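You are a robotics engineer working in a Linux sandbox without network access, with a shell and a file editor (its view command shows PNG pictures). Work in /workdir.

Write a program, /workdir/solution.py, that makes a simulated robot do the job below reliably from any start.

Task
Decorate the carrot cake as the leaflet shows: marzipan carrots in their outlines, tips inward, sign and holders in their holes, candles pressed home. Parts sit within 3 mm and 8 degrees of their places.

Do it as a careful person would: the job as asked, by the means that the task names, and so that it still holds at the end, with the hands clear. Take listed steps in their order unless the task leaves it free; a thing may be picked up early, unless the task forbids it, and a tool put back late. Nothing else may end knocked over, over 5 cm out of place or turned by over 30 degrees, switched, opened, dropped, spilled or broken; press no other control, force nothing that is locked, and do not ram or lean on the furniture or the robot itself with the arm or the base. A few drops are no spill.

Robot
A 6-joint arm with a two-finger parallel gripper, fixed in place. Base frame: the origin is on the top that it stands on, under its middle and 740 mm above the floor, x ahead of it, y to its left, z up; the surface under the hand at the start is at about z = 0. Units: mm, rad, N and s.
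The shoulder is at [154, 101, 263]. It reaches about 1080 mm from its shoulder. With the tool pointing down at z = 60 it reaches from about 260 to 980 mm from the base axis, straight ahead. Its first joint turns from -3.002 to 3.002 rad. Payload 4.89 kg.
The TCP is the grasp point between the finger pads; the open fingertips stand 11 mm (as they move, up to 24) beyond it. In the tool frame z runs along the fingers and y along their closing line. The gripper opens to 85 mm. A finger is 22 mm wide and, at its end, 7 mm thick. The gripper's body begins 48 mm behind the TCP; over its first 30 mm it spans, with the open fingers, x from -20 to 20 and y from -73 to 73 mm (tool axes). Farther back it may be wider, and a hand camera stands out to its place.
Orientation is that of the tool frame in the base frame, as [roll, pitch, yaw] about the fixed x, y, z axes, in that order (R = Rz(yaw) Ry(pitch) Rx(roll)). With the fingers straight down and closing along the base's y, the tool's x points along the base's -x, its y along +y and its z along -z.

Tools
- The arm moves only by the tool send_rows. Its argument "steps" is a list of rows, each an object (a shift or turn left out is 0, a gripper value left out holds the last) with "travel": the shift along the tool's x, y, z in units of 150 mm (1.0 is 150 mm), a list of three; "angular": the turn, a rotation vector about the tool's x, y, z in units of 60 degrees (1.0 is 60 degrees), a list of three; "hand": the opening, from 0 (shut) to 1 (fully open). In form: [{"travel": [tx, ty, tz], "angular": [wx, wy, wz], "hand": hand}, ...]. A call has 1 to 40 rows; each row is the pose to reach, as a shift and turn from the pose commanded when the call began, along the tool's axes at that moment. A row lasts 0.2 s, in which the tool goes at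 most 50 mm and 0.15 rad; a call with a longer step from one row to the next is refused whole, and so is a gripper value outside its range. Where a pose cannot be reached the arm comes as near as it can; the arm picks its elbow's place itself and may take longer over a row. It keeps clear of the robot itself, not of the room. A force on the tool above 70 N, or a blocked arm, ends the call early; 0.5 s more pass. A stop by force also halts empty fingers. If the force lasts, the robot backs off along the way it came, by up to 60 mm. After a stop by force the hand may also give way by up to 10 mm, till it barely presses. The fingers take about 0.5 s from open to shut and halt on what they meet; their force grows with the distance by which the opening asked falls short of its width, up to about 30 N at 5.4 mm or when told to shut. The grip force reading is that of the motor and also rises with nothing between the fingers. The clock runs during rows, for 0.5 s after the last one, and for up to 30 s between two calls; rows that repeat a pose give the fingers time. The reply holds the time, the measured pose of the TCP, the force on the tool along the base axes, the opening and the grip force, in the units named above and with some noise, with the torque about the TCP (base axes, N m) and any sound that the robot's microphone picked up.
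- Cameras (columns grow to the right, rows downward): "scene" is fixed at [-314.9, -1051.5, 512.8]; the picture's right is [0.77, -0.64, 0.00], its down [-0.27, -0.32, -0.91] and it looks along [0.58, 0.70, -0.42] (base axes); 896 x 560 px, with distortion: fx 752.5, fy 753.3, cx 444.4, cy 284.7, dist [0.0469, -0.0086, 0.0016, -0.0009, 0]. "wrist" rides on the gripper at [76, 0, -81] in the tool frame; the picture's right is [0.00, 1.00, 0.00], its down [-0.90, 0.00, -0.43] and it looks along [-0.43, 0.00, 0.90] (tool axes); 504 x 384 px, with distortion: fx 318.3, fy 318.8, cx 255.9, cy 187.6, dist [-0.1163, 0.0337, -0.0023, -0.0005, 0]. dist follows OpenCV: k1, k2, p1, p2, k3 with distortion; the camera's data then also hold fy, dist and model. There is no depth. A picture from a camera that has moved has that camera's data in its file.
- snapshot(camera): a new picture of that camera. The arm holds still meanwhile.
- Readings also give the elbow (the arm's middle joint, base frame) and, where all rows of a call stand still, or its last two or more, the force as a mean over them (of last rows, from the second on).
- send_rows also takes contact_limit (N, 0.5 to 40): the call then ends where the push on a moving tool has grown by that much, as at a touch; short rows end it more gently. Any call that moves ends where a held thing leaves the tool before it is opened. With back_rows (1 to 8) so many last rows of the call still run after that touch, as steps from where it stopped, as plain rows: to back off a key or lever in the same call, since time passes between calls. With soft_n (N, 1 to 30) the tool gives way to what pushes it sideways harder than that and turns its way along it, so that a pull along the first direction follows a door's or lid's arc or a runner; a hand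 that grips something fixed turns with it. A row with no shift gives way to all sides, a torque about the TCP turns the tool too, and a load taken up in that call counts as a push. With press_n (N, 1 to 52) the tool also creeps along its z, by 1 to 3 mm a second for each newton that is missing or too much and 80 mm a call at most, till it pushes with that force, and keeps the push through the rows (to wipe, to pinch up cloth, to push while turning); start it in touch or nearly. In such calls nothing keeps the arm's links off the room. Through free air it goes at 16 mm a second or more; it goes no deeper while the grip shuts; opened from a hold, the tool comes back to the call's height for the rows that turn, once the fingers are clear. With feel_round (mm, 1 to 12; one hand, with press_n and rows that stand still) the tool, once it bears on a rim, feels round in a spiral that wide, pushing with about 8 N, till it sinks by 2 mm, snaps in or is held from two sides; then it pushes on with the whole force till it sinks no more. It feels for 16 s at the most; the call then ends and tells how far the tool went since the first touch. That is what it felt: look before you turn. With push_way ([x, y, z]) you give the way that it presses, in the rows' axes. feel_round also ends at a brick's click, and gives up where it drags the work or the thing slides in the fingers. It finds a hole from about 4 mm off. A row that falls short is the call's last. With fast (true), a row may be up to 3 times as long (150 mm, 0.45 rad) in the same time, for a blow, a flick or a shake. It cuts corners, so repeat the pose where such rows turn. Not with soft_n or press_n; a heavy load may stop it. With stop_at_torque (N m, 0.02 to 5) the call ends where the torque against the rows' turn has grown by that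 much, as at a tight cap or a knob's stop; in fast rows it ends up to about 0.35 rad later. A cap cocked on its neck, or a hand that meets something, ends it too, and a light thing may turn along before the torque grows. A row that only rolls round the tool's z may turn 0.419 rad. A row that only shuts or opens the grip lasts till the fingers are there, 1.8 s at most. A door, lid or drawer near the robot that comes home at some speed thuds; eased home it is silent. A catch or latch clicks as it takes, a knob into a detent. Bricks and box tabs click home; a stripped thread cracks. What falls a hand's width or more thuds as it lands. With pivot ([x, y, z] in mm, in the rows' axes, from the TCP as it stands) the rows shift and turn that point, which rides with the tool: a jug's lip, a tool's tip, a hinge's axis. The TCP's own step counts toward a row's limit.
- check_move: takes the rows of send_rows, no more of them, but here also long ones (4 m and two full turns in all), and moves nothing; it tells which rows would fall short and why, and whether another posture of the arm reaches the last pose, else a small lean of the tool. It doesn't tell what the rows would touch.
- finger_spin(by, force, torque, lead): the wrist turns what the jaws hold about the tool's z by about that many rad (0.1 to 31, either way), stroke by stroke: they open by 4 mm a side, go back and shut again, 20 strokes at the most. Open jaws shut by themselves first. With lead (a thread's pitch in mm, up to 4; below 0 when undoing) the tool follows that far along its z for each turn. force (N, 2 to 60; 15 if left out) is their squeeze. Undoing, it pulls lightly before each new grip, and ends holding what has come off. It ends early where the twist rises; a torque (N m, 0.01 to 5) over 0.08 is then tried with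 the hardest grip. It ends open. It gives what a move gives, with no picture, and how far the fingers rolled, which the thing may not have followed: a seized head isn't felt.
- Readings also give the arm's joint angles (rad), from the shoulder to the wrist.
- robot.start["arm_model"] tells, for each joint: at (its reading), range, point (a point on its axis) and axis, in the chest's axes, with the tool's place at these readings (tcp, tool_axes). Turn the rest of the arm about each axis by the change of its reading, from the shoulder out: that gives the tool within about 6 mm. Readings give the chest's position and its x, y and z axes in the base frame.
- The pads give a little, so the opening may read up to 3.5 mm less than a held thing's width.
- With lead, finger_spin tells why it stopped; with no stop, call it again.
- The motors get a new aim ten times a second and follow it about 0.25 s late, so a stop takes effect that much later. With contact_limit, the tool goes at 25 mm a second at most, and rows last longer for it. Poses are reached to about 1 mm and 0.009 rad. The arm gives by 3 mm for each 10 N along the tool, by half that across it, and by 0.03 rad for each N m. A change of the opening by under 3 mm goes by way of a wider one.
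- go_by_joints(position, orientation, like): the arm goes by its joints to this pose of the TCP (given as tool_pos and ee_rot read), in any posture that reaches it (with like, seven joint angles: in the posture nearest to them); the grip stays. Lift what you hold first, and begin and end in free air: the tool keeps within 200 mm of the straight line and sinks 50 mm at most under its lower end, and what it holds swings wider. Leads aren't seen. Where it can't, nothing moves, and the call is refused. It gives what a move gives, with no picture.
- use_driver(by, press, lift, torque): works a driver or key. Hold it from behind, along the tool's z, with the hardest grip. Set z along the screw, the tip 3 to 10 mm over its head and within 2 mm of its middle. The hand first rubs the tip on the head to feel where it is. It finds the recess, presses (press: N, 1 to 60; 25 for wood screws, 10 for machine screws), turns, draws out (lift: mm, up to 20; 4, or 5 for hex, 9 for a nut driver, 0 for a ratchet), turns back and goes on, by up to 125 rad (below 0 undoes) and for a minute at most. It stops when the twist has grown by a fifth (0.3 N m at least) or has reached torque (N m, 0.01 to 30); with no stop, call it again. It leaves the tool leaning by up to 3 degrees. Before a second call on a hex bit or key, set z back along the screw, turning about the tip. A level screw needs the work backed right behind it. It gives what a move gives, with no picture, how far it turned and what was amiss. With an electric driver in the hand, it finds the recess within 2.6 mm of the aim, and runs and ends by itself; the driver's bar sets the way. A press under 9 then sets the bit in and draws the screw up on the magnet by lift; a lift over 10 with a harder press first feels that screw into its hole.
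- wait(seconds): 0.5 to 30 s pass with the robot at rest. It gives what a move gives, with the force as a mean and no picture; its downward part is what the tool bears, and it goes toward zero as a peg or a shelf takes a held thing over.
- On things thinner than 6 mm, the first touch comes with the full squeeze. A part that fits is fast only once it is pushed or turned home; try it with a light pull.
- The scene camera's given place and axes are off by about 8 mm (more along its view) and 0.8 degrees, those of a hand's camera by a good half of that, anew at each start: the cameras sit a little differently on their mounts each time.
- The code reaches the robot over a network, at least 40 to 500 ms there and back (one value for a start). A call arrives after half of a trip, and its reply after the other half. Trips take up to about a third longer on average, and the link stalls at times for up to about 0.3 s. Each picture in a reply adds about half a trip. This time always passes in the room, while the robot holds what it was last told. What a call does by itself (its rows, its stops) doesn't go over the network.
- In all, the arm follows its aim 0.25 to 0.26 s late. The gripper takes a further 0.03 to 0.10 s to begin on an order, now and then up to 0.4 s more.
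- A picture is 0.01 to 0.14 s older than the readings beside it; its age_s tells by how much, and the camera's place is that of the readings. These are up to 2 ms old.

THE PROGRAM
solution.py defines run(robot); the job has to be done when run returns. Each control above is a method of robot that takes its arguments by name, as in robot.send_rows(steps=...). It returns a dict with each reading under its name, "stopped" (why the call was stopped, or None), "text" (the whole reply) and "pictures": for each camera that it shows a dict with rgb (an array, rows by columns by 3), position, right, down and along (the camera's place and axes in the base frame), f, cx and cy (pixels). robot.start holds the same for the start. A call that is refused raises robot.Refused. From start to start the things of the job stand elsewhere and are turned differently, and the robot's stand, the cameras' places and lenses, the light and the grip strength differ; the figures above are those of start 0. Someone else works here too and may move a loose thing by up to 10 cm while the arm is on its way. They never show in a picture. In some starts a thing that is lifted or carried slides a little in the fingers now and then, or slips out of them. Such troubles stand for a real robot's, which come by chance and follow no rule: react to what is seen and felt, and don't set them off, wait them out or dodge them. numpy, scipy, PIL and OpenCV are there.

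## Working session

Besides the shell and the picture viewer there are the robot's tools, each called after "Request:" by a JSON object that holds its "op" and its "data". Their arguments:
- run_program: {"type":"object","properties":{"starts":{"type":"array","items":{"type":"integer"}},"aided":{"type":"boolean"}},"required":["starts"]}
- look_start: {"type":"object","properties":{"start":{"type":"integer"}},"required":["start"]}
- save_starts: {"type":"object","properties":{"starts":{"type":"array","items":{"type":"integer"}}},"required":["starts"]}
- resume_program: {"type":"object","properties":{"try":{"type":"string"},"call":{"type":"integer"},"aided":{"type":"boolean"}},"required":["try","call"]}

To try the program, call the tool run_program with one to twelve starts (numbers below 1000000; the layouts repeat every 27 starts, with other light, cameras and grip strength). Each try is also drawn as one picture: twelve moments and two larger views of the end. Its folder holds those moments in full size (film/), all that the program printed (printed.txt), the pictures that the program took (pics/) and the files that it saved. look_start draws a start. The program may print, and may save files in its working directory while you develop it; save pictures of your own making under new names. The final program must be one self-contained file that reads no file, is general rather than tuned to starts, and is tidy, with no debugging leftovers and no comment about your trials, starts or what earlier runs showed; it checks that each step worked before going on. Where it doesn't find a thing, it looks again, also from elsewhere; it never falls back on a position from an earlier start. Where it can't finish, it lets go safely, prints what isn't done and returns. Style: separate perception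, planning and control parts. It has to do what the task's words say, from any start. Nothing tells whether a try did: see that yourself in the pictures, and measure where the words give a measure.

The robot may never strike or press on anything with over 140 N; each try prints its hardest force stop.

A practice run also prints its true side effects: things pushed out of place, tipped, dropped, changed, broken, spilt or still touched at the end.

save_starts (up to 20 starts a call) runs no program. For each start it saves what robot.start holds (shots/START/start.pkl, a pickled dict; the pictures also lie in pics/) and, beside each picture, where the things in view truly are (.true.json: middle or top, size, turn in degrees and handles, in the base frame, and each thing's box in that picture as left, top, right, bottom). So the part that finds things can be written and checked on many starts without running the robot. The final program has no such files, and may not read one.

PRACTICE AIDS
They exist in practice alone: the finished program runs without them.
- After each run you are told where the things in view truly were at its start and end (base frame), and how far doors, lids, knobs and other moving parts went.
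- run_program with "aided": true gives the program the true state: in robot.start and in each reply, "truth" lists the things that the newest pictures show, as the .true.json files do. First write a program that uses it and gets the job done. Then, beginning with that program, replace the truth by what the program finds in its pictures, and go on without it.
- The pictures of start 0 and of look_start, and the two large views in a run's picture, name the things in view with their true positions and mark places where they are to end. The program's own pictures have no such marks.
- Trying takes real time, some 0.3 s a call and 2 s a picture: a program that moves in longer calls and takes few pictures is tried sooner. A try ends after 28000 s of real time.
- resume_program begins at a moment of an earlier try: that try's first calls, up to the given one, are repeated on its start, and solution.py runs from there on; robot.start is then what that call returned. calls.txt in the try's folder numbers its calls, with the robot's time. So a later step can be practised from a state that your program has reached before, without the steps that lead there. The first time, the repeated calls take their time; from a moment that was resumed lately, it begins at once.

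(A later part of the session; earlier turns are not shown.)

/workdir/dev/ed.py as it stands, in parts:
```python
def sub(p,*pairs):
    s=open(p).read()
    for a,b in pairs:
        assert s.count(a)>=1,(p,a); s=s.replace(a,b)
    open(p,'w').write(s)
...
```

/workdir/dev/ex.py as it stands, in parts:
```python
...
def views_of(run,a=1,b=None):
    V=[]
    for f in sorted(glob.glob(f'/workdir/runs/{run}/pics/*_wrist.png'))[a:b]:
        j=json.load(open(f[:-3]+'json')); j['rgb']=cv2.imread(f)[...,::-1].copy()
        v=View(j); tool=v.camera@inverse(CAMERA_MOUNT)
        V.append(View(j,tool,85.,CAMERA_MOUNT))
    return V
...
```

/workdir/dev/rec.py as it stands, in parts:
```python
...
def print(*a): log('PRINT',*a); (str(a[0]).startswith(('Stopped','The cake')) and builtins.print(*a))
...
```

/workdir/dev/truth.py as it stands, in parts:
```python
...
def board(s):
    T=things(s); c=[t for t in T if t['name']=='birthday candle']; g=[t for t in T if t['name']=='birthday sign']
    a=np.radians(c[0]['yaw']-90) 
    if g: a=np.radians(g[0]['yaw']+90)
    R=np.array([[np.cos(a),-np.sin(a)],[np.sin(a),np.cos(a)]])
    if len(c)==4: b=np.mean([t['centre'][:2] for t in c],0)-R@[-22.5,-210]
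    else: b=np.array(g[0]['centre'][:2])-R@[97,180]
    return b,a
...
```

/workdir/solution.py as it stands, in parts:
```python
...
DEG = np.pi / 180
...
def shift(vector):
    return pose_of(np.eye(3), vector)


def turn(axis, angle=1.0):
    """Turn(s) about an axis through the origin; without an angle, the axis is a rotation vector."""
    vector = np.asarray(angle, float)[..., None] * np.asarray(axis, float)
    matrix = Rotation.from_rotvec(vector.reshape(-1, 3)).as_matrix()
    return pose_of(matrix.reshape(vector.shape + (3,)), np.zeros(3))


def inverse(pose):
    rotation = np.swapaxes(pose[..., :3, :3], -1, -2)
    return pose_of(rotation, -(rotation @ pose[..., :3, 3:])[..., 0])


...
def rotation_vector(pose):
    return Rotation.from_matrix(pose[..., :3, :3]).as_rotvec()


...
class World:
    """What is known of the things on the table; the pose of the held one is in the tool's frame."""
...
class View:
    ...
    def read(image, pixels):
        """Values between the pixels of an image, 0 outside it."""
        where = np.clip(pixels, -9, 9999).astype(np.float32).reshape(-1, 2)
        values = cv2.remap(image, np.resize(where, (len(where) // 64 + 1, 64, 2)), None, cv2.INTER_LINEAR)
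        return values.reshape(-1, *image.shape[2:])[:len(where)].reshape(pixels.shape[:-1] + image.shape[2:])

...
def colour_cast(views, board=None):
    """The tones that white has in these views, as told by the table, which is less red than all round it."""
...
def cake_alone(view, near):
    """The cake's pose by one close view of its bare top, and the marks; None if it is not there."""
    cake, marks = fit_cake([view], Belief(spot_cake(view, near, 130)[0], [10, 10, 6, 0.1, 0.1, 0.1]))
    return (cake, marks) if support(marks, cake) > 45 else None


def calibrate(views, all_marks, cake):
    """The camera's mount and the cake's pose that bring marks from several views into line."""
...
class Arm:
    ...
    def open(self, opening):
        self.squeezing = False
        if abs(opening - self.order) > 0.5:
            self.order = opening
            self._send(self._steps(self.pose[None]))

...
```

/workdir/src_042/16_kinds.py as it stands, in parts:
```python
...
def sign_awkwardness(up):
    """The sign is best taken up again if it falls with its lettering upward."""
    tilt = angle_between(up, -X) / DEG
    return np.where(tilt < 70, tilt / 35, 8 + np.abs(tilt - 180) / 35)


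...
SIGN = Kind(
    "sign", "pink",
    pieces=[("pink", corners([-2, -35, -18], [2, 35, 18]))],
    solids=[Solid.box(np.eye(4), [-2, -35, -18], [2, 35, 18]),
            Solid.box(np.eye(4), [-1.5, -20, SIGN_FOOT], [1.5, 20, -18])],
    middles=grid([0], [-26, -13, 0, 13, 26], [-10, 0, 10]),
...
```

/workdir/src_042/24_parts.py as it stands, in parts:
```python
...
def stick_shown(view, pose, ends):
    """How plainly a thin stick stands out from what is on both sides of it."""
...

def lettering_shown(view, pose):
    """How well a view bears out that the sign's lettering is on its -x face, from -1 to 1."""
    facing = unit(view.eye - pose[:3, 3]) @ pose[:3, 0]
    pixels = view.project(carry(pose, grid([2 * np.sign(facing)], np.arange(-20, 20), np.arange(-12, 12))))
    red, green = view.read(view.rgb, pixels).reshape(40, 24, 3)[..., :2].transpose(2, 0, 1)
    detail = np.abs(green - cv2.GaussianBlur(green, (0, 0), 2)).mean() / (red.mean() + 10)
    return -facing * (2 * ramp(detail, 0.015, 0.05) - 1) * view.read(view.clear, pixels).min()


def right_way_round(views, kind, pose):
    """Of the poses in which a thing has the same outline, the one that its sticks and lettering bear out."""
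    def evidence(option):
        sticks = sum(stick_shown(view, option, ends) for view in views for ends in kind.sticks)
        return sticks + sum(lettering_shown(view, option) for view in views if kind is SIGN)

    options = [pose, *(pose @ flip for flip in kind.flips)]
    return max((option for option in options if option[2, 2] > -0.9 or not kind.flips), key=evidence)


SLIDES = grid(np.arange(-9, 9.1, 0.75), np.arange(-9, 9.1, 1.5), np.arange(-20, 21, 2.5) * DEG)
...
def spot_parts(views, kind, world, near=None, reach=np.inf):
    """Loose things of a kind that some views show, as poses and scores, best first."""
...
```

View /workdir/pics/a.png

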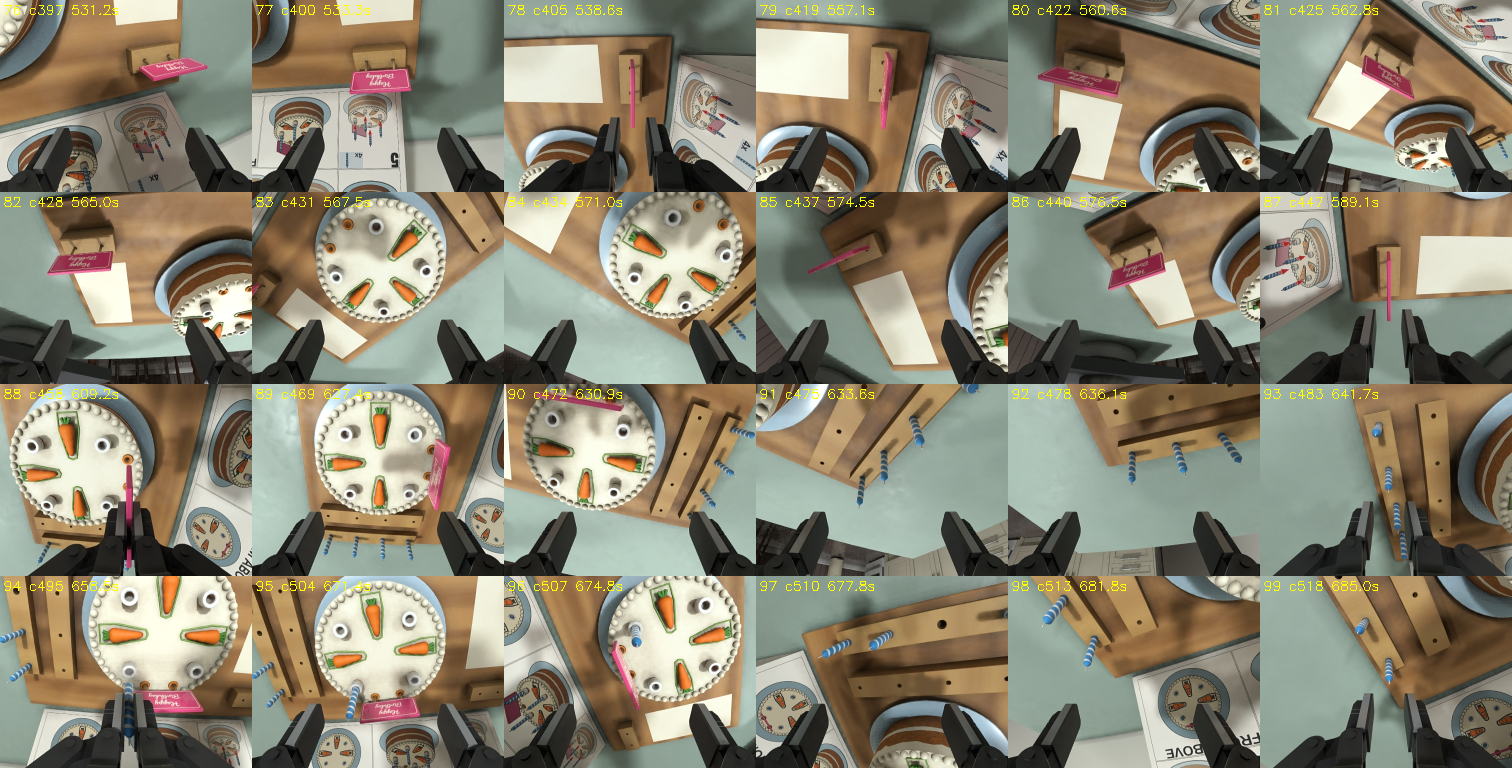

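View /workdir/runs/042_start2002/film.png

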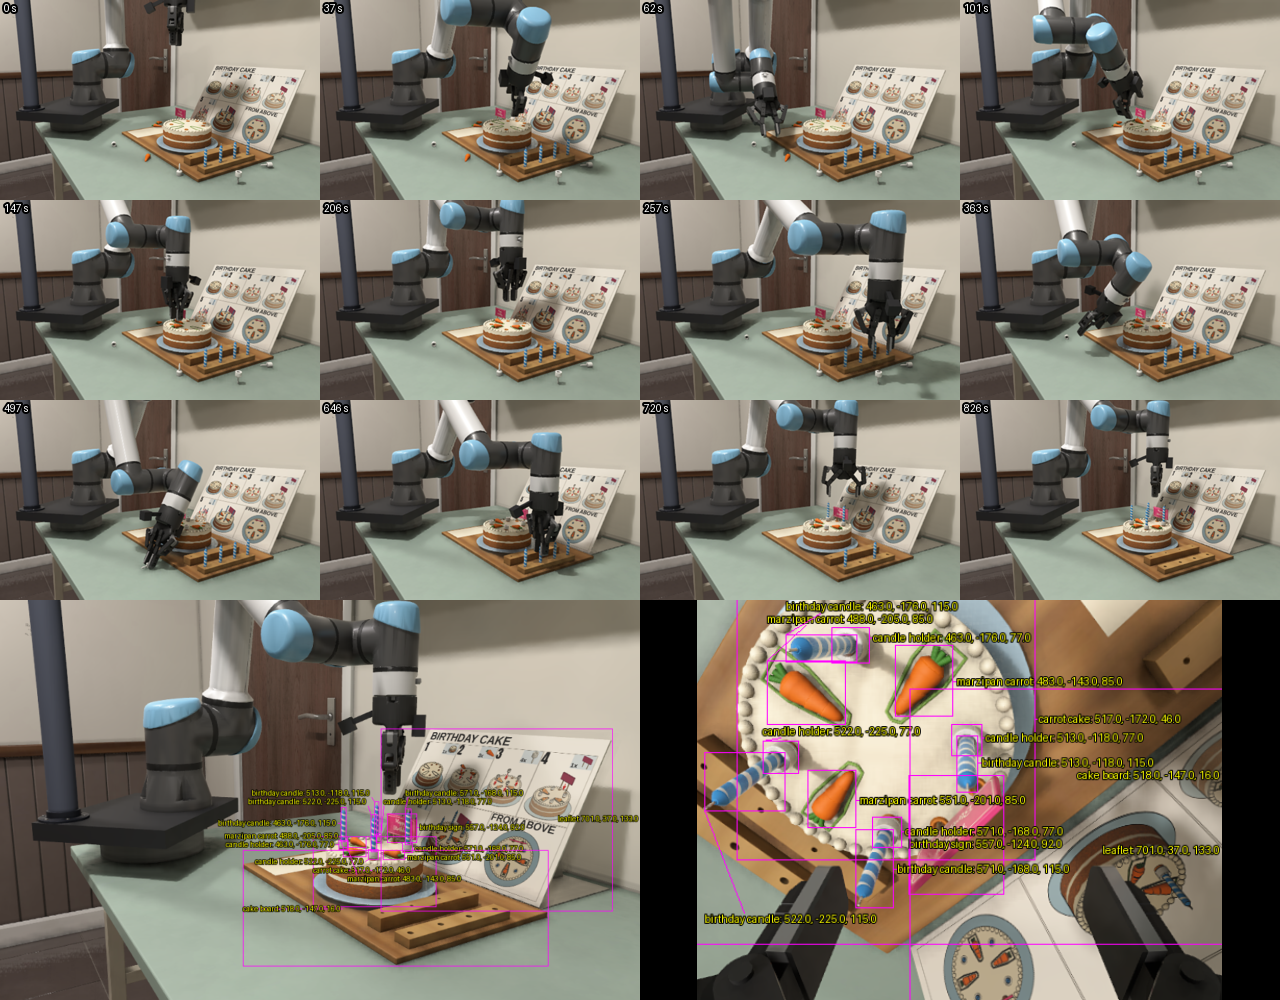

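```bash
cd /workdir && cp solution.py dev/solution_044.py && cp -r src src_044 && cat > dev/ex5.py <<'E'
from ex import *
V=views_of('042_start2002'); board=shift([518,-147,0])@turn(Z,45*DEG); cast=colour_cast(V[:6],board)
for v in V: v.cast=cast
marks,views=[],[]
for v in V[1:6]:
    f=cake_alone(v,np.array([517,-172,78.]))
    if f: views.append(v); marks+=f[1]; cake=f[0]
mount,cake=calibrate(views,marks,cake)
for v in V: v.camera=v.tool@mount
w=World(board,cake)
for idx in ([76,77],[80],[81],[82],[85,86]):
    print(idx,[(np.round(p[:3,3]),np.round(rotation_vector(inverse(board)@p)/DEG),round(s,2)) for p,s in spot_parts([V[i] for i in idx],SIGN,w) if s>0.45])
for r in (turn(Y,90*DEG),turn(Y,-90*DEG),turn(Y,50*DEG)):
    print(right_way_round([V[76]],SIGN,board@shift([40,100,12])@r)[2,:3])
E
./py dev/ex5.py; cat > dev/e6.py <<'E'
from ed import *
s=open('src/24_parts.py').read()
a,b=s.index('def lettering_shown'),s.index('    options = [pose, *(pose @ flip')
s=s[:a]+'''def right_way_round(views, kind, pose):
    """Of the poses in which a thing has the same outline, the one that its sticks bear out.

    The sign's faces look alike: its front stays the same while it stands, and is the upper one when it lies.
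    """
    def evidence(option):
        sticks = sum(stick_shown(view, option, ends) for view in views for ends in kind.sticks)
        return sticks + (kind is SIGN) * (0.02 * (option is pose) - 0.03 * option[2, 0])

'''+s[b:]
open('src/24_parts.py','w').write(s)
sub('src/16_kinds.py',('''    """The sign is best taken up again if it falls with its lettering upward."""''','''    """The sign is best taken up again if it falls with its front, the -x face, upward."""'''))
E
./py dev/e6.py; echo; ./py dev/ex5.py; ./py dev/build.py && ./py dev/lint.py; diff dev/solution_044.py solution.py
```

```text
[76, 77] [(array([460.,  51.,  67.]), array([-0.,  1., -0.]), np.float64(1.06))]
[80] [(array([460.,  51.,  66.]), array([ 10.,   0., 180.]), np.float64(1.06))]
[81] [(array([460.,  48.,  64.]), array([  9.,  -2., 178.]), np.float64(1.01))]
[82] [(array([458.,  51.,  65.]), array([ 12.,  -2., 179.]), np.float64(1.05))]
[85, 86] [(array([461.,  52.,  67.]), array([  7.,  -0., 180.]), np.float64(0.94))]
[ 1.  0. -0.]
[1. 0. 0.]
[0.77 0.   0.64]

[76, 77] [(array([460.,  51.,  67.]), array([-0.,  1., -0.]), np.float64(1.06))]
[80] [(array([460.,  51.,  66.]), array([-0.,  6., -0.]), np.float64(1.06))]
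[81] [(array([460.,  48.,  64.]), array([ 2.,  5., -1.]), np.float64(1.01))]
[82] [(array([458.,  51.,  65.]), array([ 1.,  8., -1.]), np.float64(1.05))]
[85, 86] [(array([461.,  52.,  67.]), array([ 0.,  5., -0.]), np.float64(0.94))]
[-1.  0. -0.]
[-1. -0.  0.]
[-0.77  0.    0.64]
2782 lines
unused: ['_', '__init__']
long []
blank3 []
sect []
383c383
<     """The sign is best taken up again if it falls with its lettering upward."""
---
>     """The sign is best taken up again if it falls with its front, the -x face, upward."""
1198,1206d1197
< def lettering_shown(view, pose):
<     """How well a view bears out that the sign's lettering is on its -x face, from -1 to 1."""
<     facing = unit(view.eye - pose[:3, 3]) @ pose[:3, 0]
<     pixels = view.project(carry(pose, grid([2 * np.sign(facing)], np.arange(-20, 20), np.arange(-12, 12))))
<     red, green = view.read(view.rgb, pixels).reshape(40, 24, 3)[..., :2].transpose(2, 0, 1)
<     detail = np.abs(green - cv2.GaussianBlur(green, (0, 0), 2)).mean() / (red.mean() + 10)
<     return -facing * (2 * ramp(detail, 0.015, 0.05) - 1) * view.read(view.clear, pixels).min()
< 
< 
1208c1199,1202
<     """Of the poses in which a thing has the same outline, the one that its sticks and lettering bear out."""
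---
>     """Of the poses in which a thing has the same outline, the one that its sticks bear out.
> 
>     The sign's faces look alike: its front stays the same while it stands, and is the upper one when it lies.
>     """
1211c1205
<         return sticks + sum(lettering_shown(view, option) for view in views if kind is SIGN)
---
>         return sticks + (kind is SIGN) * (0.02 * (option is pose) - 0.03 * option[2, 0])
```

Request:
{"op": "run_program", "data": {"starts": [2024,2025,2026,2027,2028,2029,2030,2031,2032,2033], "aided": false}}

```text
start 2024: the program ran to its end; ended at 1288 s after 804 calls; force stops 0; side effects: none; picture: runs/045_start2024/film.png
truly, at the start (base frame, mm): carrot cake middle [262.0, -470.0, 46.0], turned -90.0 degrees; candle holder middle [126.0, -660.0, 18.0], turned -157.0 degrees; candle holder middle [122.0, -699.0, 18.0], turned 101.0 degrees; candle holder middle [98.0, -594.0, 17.0], turned -101.0 degrees; candle holder middle [331.0, -725.0, 8.0], turned 111.0 degrees; marzipan carrot middle [101.0, -312.0, 7.0], turned -91.0 degrees; marzipan carrot middle [220.0, -290.0, 17.0], turned -82.0 degrees; marzipan carrot middle [121.0, -410.0, 17.0], turned 108.0 degrees; birthday sign middle [359.0, -290.0, 48.0], turned -90.0 degrees; birthday candle middle [157.0, -680.0, 41.0], turned 90.0 degrees; birthday candle middle [212.0, -680.0, 41.0], turned 90.0 degrees; birthday candle middle [267.0, -680.0, 41.0], turned 90.0 degrees; birthday candle middle [322.0, -680.0, 41.0], turned 90.0 degrees; cake board middle [262.0, -470.0, 16.0], turned -90.0 degrees; leaflet middle [522.0, -470.0, 133.0], turned -90.0 degrees
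truly, at the end (base frame, mm): carrot cake middle [262.0, -470.0, 46.0], turned -90.0 degrees; candle holder middle [300.0, -431.0, 77.0], turned -135.0 degrees; candle holder middle [301.0, -508.0, 77.0], turned -133.0 degrees; candle holder middle [224.0, -508.0, 77.0], turned -33.0 degrees; candle holder middle [224.0, -432.0, 77.0], turned 100.0 degrees; marzipan carrot middle [218.0, -471.0, 85.0], turned 180.0 degrees; marzipan carrot middle [262.0, -515.0, 85.0], turned -90.0 degrees; marzipan carrot middle [262.0, -426.0, 85.0], turned 89.0 degrees; birthday sign middle [326.0, -471.0, 92.0], turned -90.0 degrees; birthday candle middle [224.0, -432.0, 115.0], turned 103.0 degrees; birthday candle middle [224.0, -508.0, 115.0], turned 91.0 degrees; birthday candle middle [301.0, -508.0, 115.0], turned 106.0 degrees; birthday candle middle [300.0, -431.0, 115.0], turned 59.0 degrees; cake board middle [262.0, -470.0, 16.0], turned -90.0 degrees; leaflet middle [522.0, -470.0, 133.0], turned -90.0 degrees
Trying again: the fingers did not get hold of the carrot.
The cake is decorated.

start 2025: the program ran to its end; ended at 918 s after 694 calls; force stops 0; side effects: none; picture: runs/045_start2025/film.png
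truly, at the start (base frame, mm): carrot cake middle [212.0, -470.0, 46.0], turned -90.0 degrees; candle holder middle [-37.0, -366.0, 8.0], turned 68.0 degrees; candle holder middle [-14.0, -423.0, 17.0], turned 20.0 degrees; candle holder middle [330.0, -646.0, 18.0], turned 18.0 degrees; candle holder middle [73.0, -492.0, 18.0], turned 50.0 degrees; marzipan carrot middle [73.0, -430.0, 17.0], turned -79.0 degrees; marzipan carrot middle [220.0, -300.0, 17.0], turned -173.0 degrees; marzipan carrot middle [357.0, -175.0, 7.0], turned -18.0 degrees; birthday sign middle [309.0, -290.0, 48.0], turned -90.0 degrees; birthday candle middle [107.0, -680.0, 41.0], turned 90.0 degrees; birthday candle middle [162.0, -680.0, 41.0], turned 90.0 degrees; birthday candle middle [217.0, -680.0, 41.0], turned 90.0 degrees; birthday candle middle [272.0, -680.0, 41.0], turned 90.0 degrees; leaflet middle [472.0, -470.0, 133.0], turned -90.0 degrees; cake board middle [212.0, -470.0, 16.0], turned -90.0 degrees
truly, at the end (base frame, mm): carrot cake middle [212.0, -470.0, 46.0], turned -90.0 degrees; candle holder middle [251.0, -432.0, 77.0], turned 107.0 degrees; candle holder middle [174.0, -431.0, 77.0], turned -137.0 degrees; candle holder middle [251.0, -508.0, 77.0], turned -131.0 degrees; candle holder middle [174.0, -508.0, 77.0], turned 152.0 degrees; marzipan carrot middle [212.0, -515.0, 85.0], turned -90.0 degrees; marzipan carrot middle [168.0, -470.0, 85.0], turned 179.0 degrees; marzipan carrot middle [212.0, -425.0, 85.0], turned 90.0 degrees; birthday sign middle [276.0, -470.0, 92.0], turned -90.0 degrees; birthday candle middle [174.0, -508.0, 115.0], turned 102.0 degrees; birthday candle middle [251.0, -432.0, 115.0], turned 77.0 degrees; birthday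 candle middle [251.0, -508.0, 115.0], turned 105.0 degrees; birthday candle middle [174.0, -431.0, 115.0], turned 88.0 degrees; cake board middle [212.0, -470.0, 16.0], turned -90.0 degrees; leaflet middle [472.0, -470.0, 133.0], turned -90.0 degrees
The cake is decorated.

start 2026: the program ran to its end; ended at 1008 s after 692 calls; force stops 0; side effects: none; picture: runs/045_start2026/film.png
truly, at the start (base frame, mm): carrot cake middle [262.0, -470.0, 46.0], turned -90.0 degrees; candle holder middle [164.0, -283.0, 19.0], turned 89.0 degrees; candle holder middle [65.0, -415.0, 17.0], turned 1.0 degrees; candle holder middle [59.0, -658.0, 17.0], turned -32.0 degrees; candle holder middle [183.0, -730.0, 8.0], turned 38.0 degrees; marzipan carrot middle [100.0, -535.0, 13.0], turned -7.0 degrees; marzipan carrot middle [294.0, -179.0, 7.0], turned -131.0 degrees; marzipan carrot middle [309.0, -276.0, 17.0], turned -134.0 degrees; birthday sign middle [359.0, -290.0, 48.0], turned -90.0 degrees; birthday candle middle [157.0, -680.0, 41.0], turned 90.0 degrees; birthday candle middle [212.0, -680.0, 41.0], turned 90.0 degrees; birthday candle middle [267.0, -680.0, 41.0], turned 90.0 degrees; birthday candle middle [322.0, -680.0, 41.0], turned 90.0 degrees; leaflet middle [522.0, -470.0, 133.0], turned -90.0 degrees; cake board middle [262.0, -470.0, 16.0], turned -90.0 degrees
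truly, at the end (base frame, mm): carrot cake middle [262.0, -470.0, 46.0], turned -90.0 degrees; candle holder middle [224.0, -509.0, 77.0], turned 134.0 degrees; candle holder middle [224.0, -432.0, 77.0], turned -103.0 degrees; candle holder middle [301.0, -432.0, 77.0], turned -38.0 degrees; candle holder middle [301.0, -508.0, 77.0], turned -153.0 degrees; marzipan carrot middle [261.0, -426.0, 85.0], turned 90.0 degrees; marzipan carrot middle [263.0, -515.0, 85.0], turned -90.0 degrees; marzipan carrot middle [218.0, -471.0, 85.0], turned -180.0 degrees; birthday sign middle [327.0, -470.0, 92.0], turned -90.0 degrees; birthday candle middle [224.0, -432.0, 115.0], turned 103.0 degrees; birthday candle middle [224.0, -509.0, 115.0], turned 91.0 degrees; birthday candle middle [301.0, -508.0, 115.0], turned 75.0 degrees; birthday candle middle [301.0, -432.0, 115.0], turned 90.0 degrees; cake board middle [262.0, -470.0, 16.0], turned -90.0 degrees; leaflet middle [522.0, -470.0, 133.0], turned -90.0 degrees
Trying again: the carrot is no longer where it was.
The cake is decorated.

start 2027: the program ran to its end; ended at 836 s after 604 calls; force stops 0; side effects: none; picture: runs/045_start2027/film.png
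truly, at the start (base frame, mm): carrot cake middle [266.0, -412.0, 46.0], turned 12.0 degrees; candle holder middle [339.0, -701.0, 17.0], turned 180.0 degrees; candle holder middle [152.0, -462.0, 17.0], turned -58.0 degrees; candle holder middle [451.0, -560.0, 18.0], turned 168.0 degrees; candle holder middle [434.0, -456.0, 18.0], turned -84.0 degrees; marzipan carrot middle [186.0, -214.0, 17.0], turned 172.0 degrees; marzipan carrot middle [396.0, -138.0, 7.0], turned -5.0 degrees; marzipan carrot middle [301.0, -214.0, 17.0], turned 47.0 degrees; birthday sign middle [409.0, -240.0, 48.0], turned -90.0 degrees; birthday candle middle [207.0, -630.0, 41.0], turned 90.0 degrees; birthday candle middle [262.0, -630.0, 41.0], turned 90.0 degrees; birthday candle middle [317.0, -630.0, 41.0], turned 90.0 degrees; birthday candle middle [372.0, -630.0, 41.0], turned 90.0 degrees
truly, at the end (base frame, mm): carrot cake middle [266.0, -412.0, 46.0], turned 12.0 degrees; candle holder middle [221.0, -382.0, 77.0], turned 180.0 degrees; candle holder middle [237.0, -458.0, 77.0], turned -171.0 degrees; candle holder middle [295.0, -366.0, 77.0], turned -170.0 degrees; candle holder middle [312.0, -442.0, 77.0], turned -135.0 degrees; marzipan carrot middle [223.0, -422.0, 85.0], turned -168.0 degrees; marzipan carrot middle [275.0, -455.0, 85.0], turned -78.0 degrees; marzipan carrot middle [310.0, -403.0, 85.0], turned 11.0 degrees; birthday sign middle [253.0, -349.0, 92.0], turned 12.0 degrees; birthday candle middle [221.0, -382.0, 115.0], turned 103.0 degrees; birthday candle middle [312.0, -442.0, 115.0], turned 103.0 degrees; birthday candle middle [295.0, -366.0, 115.0], turned 86.0 degrees; birthday candle middle [237.0, -458.0, 115.0], turned 72.0 degrees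; cake board middle [312.0, -420.0, 16.0], turned -90.0 degrees; leaflet middle [572.0, -420.0, 133.0], turned -90.0 degrees
The cake is decorated.

start 2028: the program ran to its end; ended at 925 s after 642 calls; force stops 0; side effects: none; picture: runs/045_start2028/film.png
truly, at the start (base frame, mm): carrot cake middle [534.0, -142.0, 46.0], turned -43.0 degrees; candle holder middle [560.0, -400.0, 12.0], turned -54.0 degrees; candle holder middle [763.0, -195.0, 18.0], turned 41.0 degrees; candle holder middle [715.0, -206.0, 18.0], turned -123.0 degrees; candle holder middle [697.0, -312.0, 8.0], turned 132.0 degrees; marzipan carrot middle [378.0, -268.0, 7.0], turned 143.0 degrees; marzipan carrot middle [257.0, -197.0, 7.0], turned 32.0 degrees; marzipan carrot middle [334.0, -20.0, 17.0], turned 80.0 degrees; birthday sign middle [459.0, 48.0, 48.0], turned -45.0 degrees; birthday candle middle [592.0, -370.0, 41.0], turned 135.0 degrees; birthday candle middle [631.0, -331.0, 41.0], turned 135.0 degrees; birthday candle middle [670.0, -292.0, 41.0], turned 135.0 degrees; birthday candle middle [709.0, -253.0, 41.0], turned 135.0 degrees; leaflet middle [672.0, 70.0, 133.0], turned -45.0 degrees; cake board middle [518.0, -147.0, 16.0], turned -45.0 degrees
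truly, at the end (base frame, mm): carrot cake middle [534.0, -142.0, 46.0], turned -43.0 degrees; candle holder middle [588.0, -140.0, 77.0], turned -88.0 degrees; candle holder middle [532.0, -88.0, 77.0], turned -104.0 degrees; candle holder middle [535.0, -196.0, 77.0], turned -163.0 degrees; candle holder middle [480.0, -144.0, 77.0], turned -38.0 degrees; marzipan carrot middle [504.0, -175.0, 85.0], turned -133.0 degrees; marzipan carrot middle [502.0, -112.0, 85.0], turned 136.0 degrees; marzipan carrot middle [567.0, -172.0, 85.0], turned -42.0 degrees; birthday sign middle [577.0, -95.0, 92.0], turned -43.0 degrees; birthday candle middle [480.0, -144.0, 115.0], turned 137.0 degrees; birthday candle middle [535.0, -196.0, 115.0], turned 137.0 degrees; birthday candle middle [532.0, -88.0, 115.0], turned 138.0 degrees; birthday candle middle [588.0, -140.0, 115.0], turned 136.0 degrees; cake board middle [518.0, -147.0, 16.0], turned -45.0 degrees; leaflet middle [672.0, 70.0, 133.0], turned -45.0 degrees
Trying again: the fingers did not get hold of the carrot.
The cake is decorated.

start 2029: the program ran to its end; ended at 850 s after 666 calls; force stops 0; side effects: none; picture: runs/045_start2029/film.png
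truly, at the start (base frame, mm): carrot cake middle [517.0, -172.0, 46.0], turned -41.0 degrees; candle holder middle [675.0, -401.0, 17.0], turned -164.0 degrees; candle holder middle [756.0, -280.0, 8.0], turned 110.0 degrees; candle holder middle [265.0, -214.0, 8.0], turned 27.0 degrees; candle holder middle [526.0, -389.0, 17.0], turned -60.0 degrees; marzipan carrot middle [413.0, -304.0, 7.0], turned 91.0 degrees; marzipan carrot middle [365.0, 13.0, 17.0], turned -175.0 degrees; marzipan carrot middle [354.0, 104.0, 7.0], turned -114.0 degrees; birthday sign middle [459.0, 48.0, 48.0], turned -45.0 degrees; birthday candle middle [592.0, -370.0, 41.0], turned 135.0 degrees; birthday candle middle [631.0, -331.0, 41.0], turned 135.0 degrees; birthday candle middle [670.0, -292.0, 41.0], turned 135.0 degrees; birthday candle middle [709.0, -253.0, 41.0], turned 135.0 degrees; leaflet middle [701.0, 37.0, 133.0], turned -45.0 degrees; cake board middle [518.0, -147.0, 16.0], turned -45.0 degrees
truly, at the end (base frame, mm): carrot cake middle [517.0, -172.0, 46.0], turned -41.0 degrees; candle holder middle [463.0, -177.0, 77.0], turned -157.0 degrees; candle holder middle [513.0, -118.0, 77.0], turned 141.0 degrees; candle holder middle [571.0, -167.0, 77.0], turned 95.0 degrees; candle holder middle [521.0, -226.0, 77.0], turned -162.0 degrees; marzipan carrot middle [483.0, -143.0, 85.0], turned 139.0 degrees; marzipan carrot middle [490.0, -206.0, 85.0], turned -128.0 degrees; marzipan carrot middle [549.0, -202.0, 85.0], turned -42.0 degrees; birthday sign middle [559.0, -123.0, 92.0], turned -41.0 degrees; birthday candle middle [521.0, -226.0, 115.0], turned 140.0 degrees; birthday candle middle [513.0, -118.0, 115.0], turned 142.0 degrees; birthday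 candle middle [571.0, -167.0, 115.0], turned 111.0 degrees; birthday candle middle [463.0, -177.0, 115.0], turned 123.0 degrees; cake board middle [518.0, -147.0, 16.0], turned -45.0 degrees; leaflet middle [701.0, 37.0, 133.0], turned -45.0 degrees
The carrot has slid in the fingers.
A carrot is not in its place.
The holder has slid in the fingers.
The holder has slid in the fingers.
The cake is decorated.

start 2030: the program ran to its end; ended at 1447 s after 846 calls; force stops 0; side effects: none; picture: runs/045_start2030/film.png
truly, at the start (base frame, mm): carrot cake middle [312.0, -420.0, 46.0], turned -90.0 degrees; candle holder middle [383.0, -799.0, 8.0], turned -152.0 degrees; candle holder middle [153.0, -564.0, 8.0], turned -7.0 degrees; candle holder middle [101.0, -544.0, 8.0], turned 125.0 degrees; candle holder middle [263.0, -532.0, 18.0], turned 1.0 degrees; marzipan carrot middle [320.0, -178.0, 13.0], turned 138.0 degrees; marzipan carrot middle [401.0, -102.0, 7.0], turned 165.0 degrees; marzipan carrot middle [171.0, -363.0, 17.0], turned -17.0 degrees; birthday sign middle [409.0, -240.0, 48.0], turned -90.0 degrees; birthday candle middle [207.0, -630.0, 41.0], turned 90.0 degrees; birthday candle middle [262.0, -630.0, 41.0], turned 90.0 degrees; birthday candle middle [317.0, -630.0, 41.0], turned 90.0 degrees; birthday candle middle [372.0, -630.0, 41.0], turned 90.0 degrees; leaflet middle [572.0, -420.0, 133.0], turned -90.0 degrees; cake board middle [312.0, -420.0, 16.0], turned -90.0 degrees
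truly, at the end (base frame, mm): carrot cake middle [312.0, -420.0, 46.0], turned -90.0 degrees; candle holder middle [274.0, -382.0, 77.0], turned 179.0 degrees; candle holder middle [350.0, -459.0, 77.0], turned -2.0 degrees; candle holder middle [351.0, -382.0, 77.0], turned -162.0 degrees; candle holder middle [273.0, -458.0, 77.0], turned -105.0 degrees; marzipan carrot middle [268.0, -420.0, 85.0], turned -180.0 degrees; marzipan carrot middle [313.0, -465.0, 85.0], turned -90.0 degrees; marzipan carrot middle [312.0, -375.0, 85.0], turned 89.0 degrees; birthday sign middle [376.0, -420.0, 92.0], turned -90.0 degrees; birthday candle middle [274.0, -382.0, 115.0], turned 103.0 degrees; birthday candle middle [350.0, -459.0, 115.0], turned 107.0 degrees; birthday candle middle [273.0, -458.0, 115.0], turned 93.0 degrees; birthday candle middle [351.0, -382.0, 115.0], turned 89.0 degrees; cake board middle [312.0, -420.0, 16.0], turned -90.0 degrees; leaflet middle [572.0, -420.0, 133.0], turned -90.0 degrees
The carrot has slid in the fingers.
Trying again: the hand cannot bring the carrot there.
The carrot has slid in the fingers.
Trying again: the hand cannot bring the carrot there.
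The carrot has slid in the fingers.
Trying again: the hand cannot bring the carrot there.
Trying again: the fingers did not get hold of the holder.
The cake is decorated.

start 2031: the program ran to its end; ended at 1320 s after 895 calls; force stops 0; side effects: none; picture: runs/045_start2031/film.png
truly, at the start (base frame, mm): carrot cake middle [262.0, -470.0, 46.0], turned -90.0 degrees; candle holder middle [94.0, -730.0, 8.0], turned -22.0 degrees; candle holder middle [383.0, -666.0, 18.0], turned 75.0 degrees; candle holder middle [310.0, -813.0, 17.0], turned -125.0 degrees; candle holder middle [124.0, -537.0, 18.0], turned 74.0 degrees; marzipan carrot middle [101.0, -423.0, 11.0], turned -126.0 degrees; marzipan carrot middle [171.0, -263.0, 17.0], turned -174.0 degrees; marzipan carrot middle [252.0, -301.0, 17.0], turned -115.0 degrees; birthday sign middle [359.0, -290.0, 48.0], turned -90.0 degrees; birthday candle middle [157.0, -680.0, 41.0], turned 90.0 degrees; birthday candle middle [212.0, -680.0, 41.0], turned 90.0 degrees; birthday candle middle [267.0, -680.0, 41.0], turned 90.0 degrees; birthday candle middle [322.0, -680.0, 41.0], turned 90.0 degrees; leaflet middle [525.0, -468.0, 133.0], turned -89.0 degrees
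truly, at the end (base frame, mm): carrot cake middle [260.0, -470.0, 46.0], turned -89.0 degrees; candle holder middle [221.0, -433.0, 77.0], turned 85.0 degrees; candle holder middle [297.0, -430.0, 77.0], turned 162.0 degrees; candle holder middle [299.0, -507.0, 77.0], turned 11.0 degrees; candle holder middle [223.0, -508.0, 77.0], turned -174.0 degrees; marzipan carrot middle [261.0, -514.0, 85.0], turned -89.0 degrees; marzipan carrot middle [259.0, -426.0, 85.0], turned 91.0 degrees; marzipan carrot middle [215.0, -470.0, 85.0], turned -180.0 degrees; birthday sign middle [324.0, -468.0, 92.0], turned -89.0 degrees; birthday candle middle [223.0, -508.0, 115.0], turned 89.0 degrees; birthday candle middle [297.0, -430.0, 115.0], turned 92.0 degrees; birthday candle middle [221.0, -433.0, 115.0], turned 90.0 degrees; birthday candle middle [299.0, -507.0, 115.0], turned 76.0 degrees; cake board middle [262.0, -470.0, 16.0], turned -90.0 degrees; leaflet middle [525.0, -468.0, 133.0], turned -89.0 degrees
A carrot is not in its place.
The cake is decorated.

start 2032: the program ran to its end; ended at 911 s after 632 calls; force stops 0; side effects: none; picture: runs/045_start2032/film.png
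truly, at the start (base frame, mm): carrot cake middle [518.0, -147.0, 46.0], turned -45.0 degrees; candle holder middle [778.0, -314.0, 17.0], turned -33.0 degrees; candle holder middle [579.0, -14.0, 18.0], turned 114.0 degrees; candle holder middle [756.0, -272.0, 8.0], turned -91.0 degrees; candle holder middle [709.0, -356.0, 17.0], turned -71.0 degrees; marzipan carrot middle [337.0, -225.0, 7.0], turned 138.0 degrees; marzipan carrot middle [291.0, -173.0, 7.0], turned -39.0 degrees; marzipan carrot middle [386.0, 50.0, 17.0], turned -175.0 degrees; birthday sign middle [459.0, 48.0, 48.0], turned -45.0 degrees; birthday candle middle [592.0, -370.0, 41.0], turned 135.0 degrees; birthday candle middle [631.0, -331.0, 41.0], turned 135.0 degrees; birthday candle middle [670.0, -292.0, 41.0], turned 135.0 degrees; birthday candle middle [709.0, -253.0, 41.0], turned 135.0 degrees; leaflet middle [701.0, 37.0, 133.0], turned -45.0 degrees; cake board middle [518.0, -147.0, 16.0], turned -45.0 degrees
truly, at the end (base frame, mm): carrot cake middle [518.0, -147.0, 46.0], turned -45.0 degrees; candle holder middle [572.0, -147.0, 77.0], turned -35.0 degrees; candle holder middle [517.0, -201.0, 77.0], turned -171.0 degrees; candle holder middle [518.0, -93.0, 77.0], turned -104.0 degrees; candle holder middle [464.0, -147.0, 77.0], turned 116.0 degrees; marzipan carrot middle [486.0, -115.0, 85.0], turned 134.0 degrees; marzipan carrot middle [549.0, -179.0, 85.0], turned -46.0 degrees; marzipan carrot middle [487.0, -178.0, 85.0], turned -135.0 degrees; birthday sign middle [563.0, -102.0, 92.0], turned -45.0 degrees; birthday candle middle [464.0, -147.0, 115.0], turned 169.0 degrees; birthday candle middle [517.0, -201.0, 115.0], turned 135.0 degrees; birthday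 candle middle [572.0, -147.0, 115.0], turned 136.0 degrees; birthday candle middle [518.0, -93.0, 115.0], turned 135.0 degrees; cake board middle [518.0, -147.0, 16.0], turned -45.0 degrees; leaflet middle [701.0, 37.0, 133.0], turned -45.0 degrees
The cake is decorated.

start 2033: the program ran to its end; ended at 1002 s after 662 calls; force stops 0; side effects: none; picture: runs/045_start2033/film.png
truly, at the start (base frame, mm): carrot cake middle [485.0, -191.0, 46.0], turned 97.0 degrees; candle holder middle [404.0, -399.0, 18.0], turned 24.0 degrees; candle holder middle [254.0, -445.0, 19.0], turned -72.0 degrees; candle holder middle [197.0, -313.0, 17.0], turned 155.0 degrees; candle holder middle [161.0, -315.0, 8.0], turned -111.0 degrees; marzipan carrot middle [777.0, -400.0, 7.0], turned -73.0 degrees; marzipan carrot middle [660.0, -154.0, 7.0], turned 1.0 degrees; marzipan carrot middle [724.0, -240.0, 7.0], turned -92.0 degrees; birthday sign middle [660.0, -409.0, 48.0], turned -180.0 degrees; birthday candle middle [270.0, -207.0, 41.0], turned 0.0 degrees; birthday candle middle [270.0, -262.0, 41.0], turned 0.0 degrees; birthday candle middle [270.0, -317.0, 41.0], turned 0.0 degrees; birthday candle middle [270.0, -372.0, 41.0], turned 0.0 degrees; leaflet middle [480.0, -572.0, 133.0], turned 180.0 degrees; cake board middle [480.0, -312.0, 16.0], turned -180.0 degrees
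truly, at the end (base frame, mm): carrot cake middle [485.0, -191.0, 46.0], turned 97.0 degrees; candle holder middle [519.0, -149.0, 77.0], turned -52.0 degrees; candle holder middle [442.0, -158.0, 77.0], turned -170.0 degrees; candle holder middle [452.0, -234.0, 77.0], turned 118.0 degrees; candle holder middle [528.0, -225.0, 77.0], turned 125.0 degrees; marzipan carrot middle [491.0, -235.0, 85.0], turned -83.0 degrees; marzipan carrot middle [479.0, -147.0, 85.0], turned 97.0 degrees; marzipan carrot middle [529.0, -185.0, 85.0], turned 7.0 degrees; birthday sign middle [422.0, -199.0, 92.0], turned 97.0 degrees; birthday candle middle [442.0, -158.0, 115.0], turned 21.0 degrees; birthday candle middle [452.0, -234.0, 115.0], turned 21.0 degrees; birthday candle middle [528.0, -225.0, 115.0], turned 37.0 degrees; birthday candle middle [519.0, -149.0, 115.0], turned 50.0 degrees; cake board middle [480.0, -312.0, 16.0], turned 180.0 degrees; leaflet middle [480.0, -572.0, 133.0], turned 180.0 degrees
The cake is decorated.
```

```bash
cd /workdir && ls -la --time-style=full-iso solution.py && wc -l solution.py && python3 -c "import ast;ast.parse(open('solution.py').read());print('parses')" && grep -nE "open\(|imread|imwrite|pickle|np\.load|np\.save|truth" solution.py | head; ls -d runs/045*; for d in runs/045*; do echo "== $d"; tail -n 4 $d/printed.txt; done
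```

```text
-rw-r--r-- 1 agent agent 142799 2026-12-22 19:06:39.822945610 +0000 solution.py
2782 solution.py
parses
2059:    def open(self, opening):
2067:        self.open(max(width - 16, 0))
2138:            self.arm.open(opening)
2166:                    self.arm.open(FULL_OPENING)
2478:        arm.open(pick.opening)
2483:            arm.open(pick.opening)
2554:        self.arm.open(min(self.arm.opening + 1 + LET_GO, FULL_OPENING))
runs/045_start2024
runs/045_start2025
runs/045_start2026
runs/045_start2027
runs/045_start2028
runs/045_start2029
runs/045_start2030
runs/045_start2031
runs/045_start2032
runs/045_start2033
== runs/045_start2024
Trying again: the fingers did not get hold of the carrot.
The cake is decorated.
== runs/045_start2025
The cake is decorated.
== runs/045_start2026
Trying again: the carrot is no longer where it was.
The cake is decorated.
== runs/045_start2027
The cake is decorated.
== runs/045_start2028
Trying again: the fingers did not get hold of the carrot.
The cake is decorated.
== runs/045_start2029
A carrot is not in its place.
The holder has slid in the fingers.
The holder has slid in the fingers.
The cake is decorated.
== runs/045_start2030
The carrot has slid in the fingers.
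Trying again: the hand cannot bring the carrot there.
Trying again: the fingers did not get hold of the holder.
The cake is decorated.
== runs/045_start2031
A carrot is not in its place.
The cake is decorated.
== runs/045_start2032
The cake is decorated.
== runs/045_start2033
The cake is decorated.
```

View /workdir/runs/045_start2031/film.png

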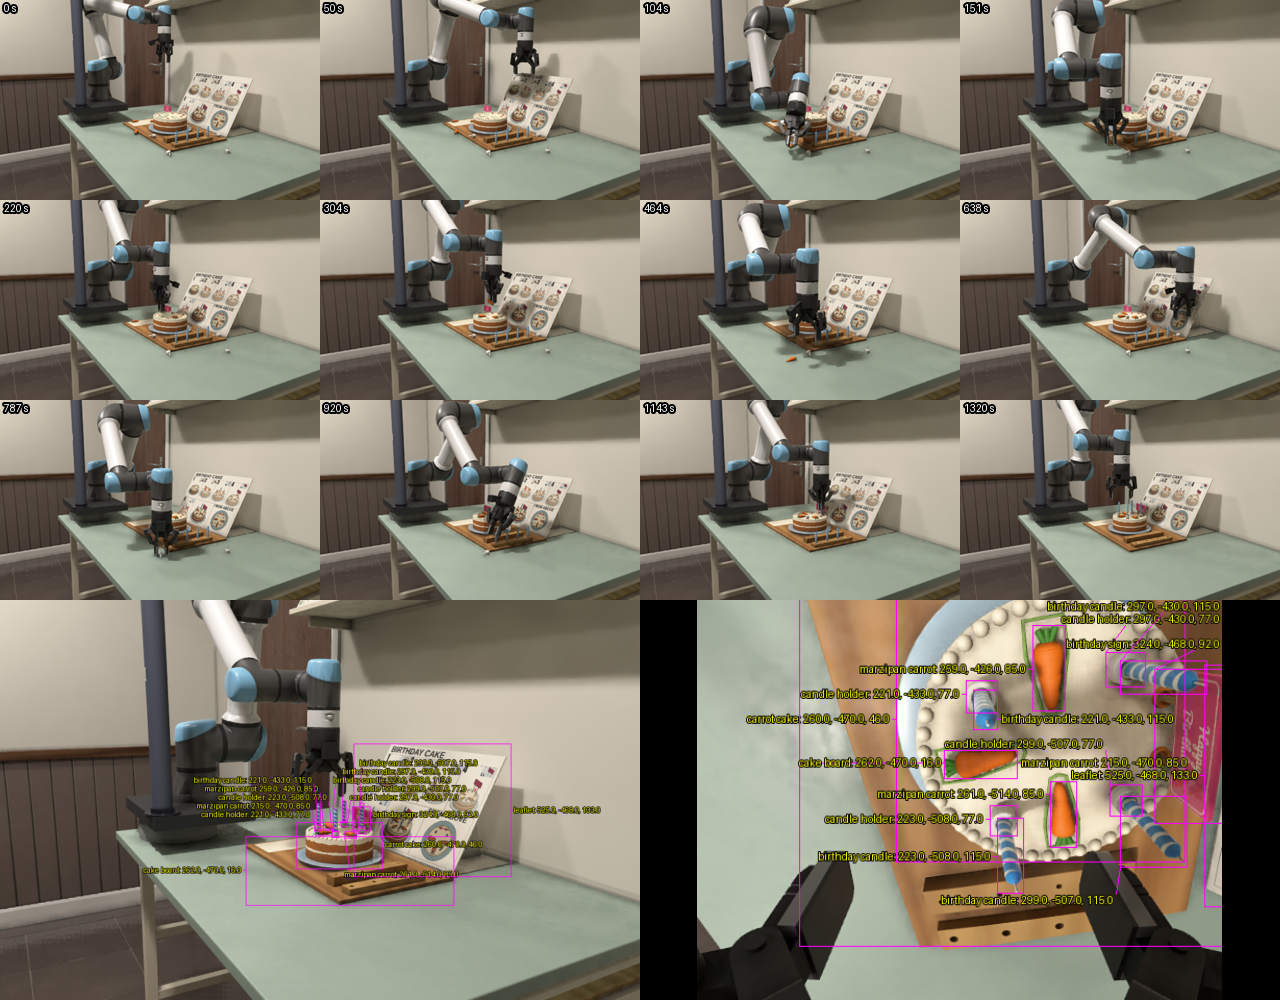

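```bash
cd /workdir/runs/045_start2031 && ls && cat printed.txt && head -n 3 calls.txt | cut -c1-300 && python3 - <<'E'
import re
for l in open('calls.txt'):
    m=re.findall(r'(\d+\.?\d*) ?s\b',l)
    n=re.findall(r'\d+\.?\d*',l)
    try:
        t=float(m[0]) if m else float(n[1])
    except Exception: continue
    if 370<=t<=520: print(l.rstrip()[:230])
E
cd ..; for d in 045*; do echo "== $d"; cat $d/printed.txt; done
```

```text
calls.txt
film
film.png
pics
printed.txt
solution.py
A carrot is not in its place.
The cake is decorated.
1 1.6 s check_move
2 5.3 s send_rows
3 5.5 s snapshot
252 370.7 s send_rows
253 370.9 s check_move
254 371.0 s snapshot
255 372.3 s send_rows
256 375.6 s send_rows
257 376.7 s send_rows
258 379.0 s send_rows
259 380.1 s send_rows
260 381.2 s send_rows
261 382.5 s send_rows
262 384.4 s send_rows
263 384.6 s check_move
264 388.3 s send_rows
265 389.4 s send_rows
266 395.7 s send_rows
267 396.8 s send_rows
268 398.9 s send_rows
269 400.6 s send_rows
270 400.8 s check_move
271 404.1 s send_rows
272 405.4 s send_rows
273 405.6 s snapshot
274 405.9 s check_move
275 409.2 s send_rows
276 409.4 s snapshot
277 409.9 s check_move
278 412.1 s send_rows
279 412.3 s snapshot
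280 412.7 s check_move
281 415.4 s send_rows
282 415.6 s snapshot
283 416.7 s check_move
284 419.4 s send_rows
285 419.6 s snapshot
286 419.9 s check_move
287 423.8 s send_rows
288 424.0 s snapshot
289 424.6 s check_move
290 427.9 s send_rows
291 428.1 s snapshot
292 428.5 s check_move
293 430.8 s send_rows
294 430.9 s snapshot
295 432.9 s send_rows
296 433.2 s check_move
297 435.9 s send_rows
298 437.0 s send_rows
299 440.3 s send_rows
300 441.4 s send_rows
301 442.5 s send_rows
302 444.8 s send_rows
303 445.9 s send_rows
304 447.6 s send_rows
305 451.5 s send_rows
306 453.4 s send_rows
307 455.1 s send_rows
308 455.6 s check_move
309 456.9 s send_rows
310 458.4 s send_rows
311 458.5 s snapshot
312 458.9 s check_move
313 462.8 s send_rows
314 463.1 s snapshot
315 463.8 s check_move
316 466.4 s send_rows
317 466.6 s snapshot
318 466.9 s check_move
319 471.4 s send_rows
320 474.5 s send_rows
321 474.7 s snapshot
322 476.7 s send_rows
323 477.0 s check_move
324 478.7 s send_rows
325 478.9 s check_move
326 479.1 s snapshot
327 480.4 s send_rows
328 483.7 s send_rows
329 484.8 s send_rows
330 487.1 s send_rows
331 488.1 s send_rows
332 489.2 s send_rows
333 490.3 s send_rows
334 491.6 s send_rows
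335 493.6 s send_rows
336 493.8 s check_move
337 497.8 s send_rows
338 498.9 s send_rows
339 499.1 s snapshot
340 499.5 s check_move
341 500.8 s send_rows
342 501.0 s snapshot
343 501.3 s check_move
344 504.6 s send_rows
345 504.8 s snapshot
346 505.3 s check_move
347 508.8 s send_rows
348 509.9 s send_rows
349 510.1 s snapshot
350 512.1 s send_rows
351 513.2 s send_rows
352 515.5 s send_rows
353 516.6 s send_rows
354 518.6 s send_rows
== 045_start2024
Trying again: the fingers did not get hold of the carrot.
The cake is decorated.
== 045_start2025
The cake is decorated.
== 045_start2026
Trying again: the carrot is no longer where it was.
The cake is decorated.
== 045_start2027
The cake is decorated.
== 045_start2028
Trying again: the fingers did not get hold of the carrot.
The cake is decorated.
== 045_start2029
The carrot has slid in the fingers.
A carrot is not in its place.
The holder has slid in the fingers.
The holder has slid in the fingers.
The cake is decorated.
== 045_start2030
The carrot has slid in the fingers.
Trying again: the hand cannot bring the carrot there.
The carrot has slid in the fingers.
Trying again: the hand cannot bring the carrot there.
The carrot has slid in the fingers.
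Trying again: the hand cannot bring the carrot there.
Trying again: the fingers did not get hold of the holder.
The cake is decorated.
== 045_start2031
A carrot is not in its place.
The cake is decorated.
== 045_start2032
The cake is decorated.
== 045_start2033
The cake is decorated.
```

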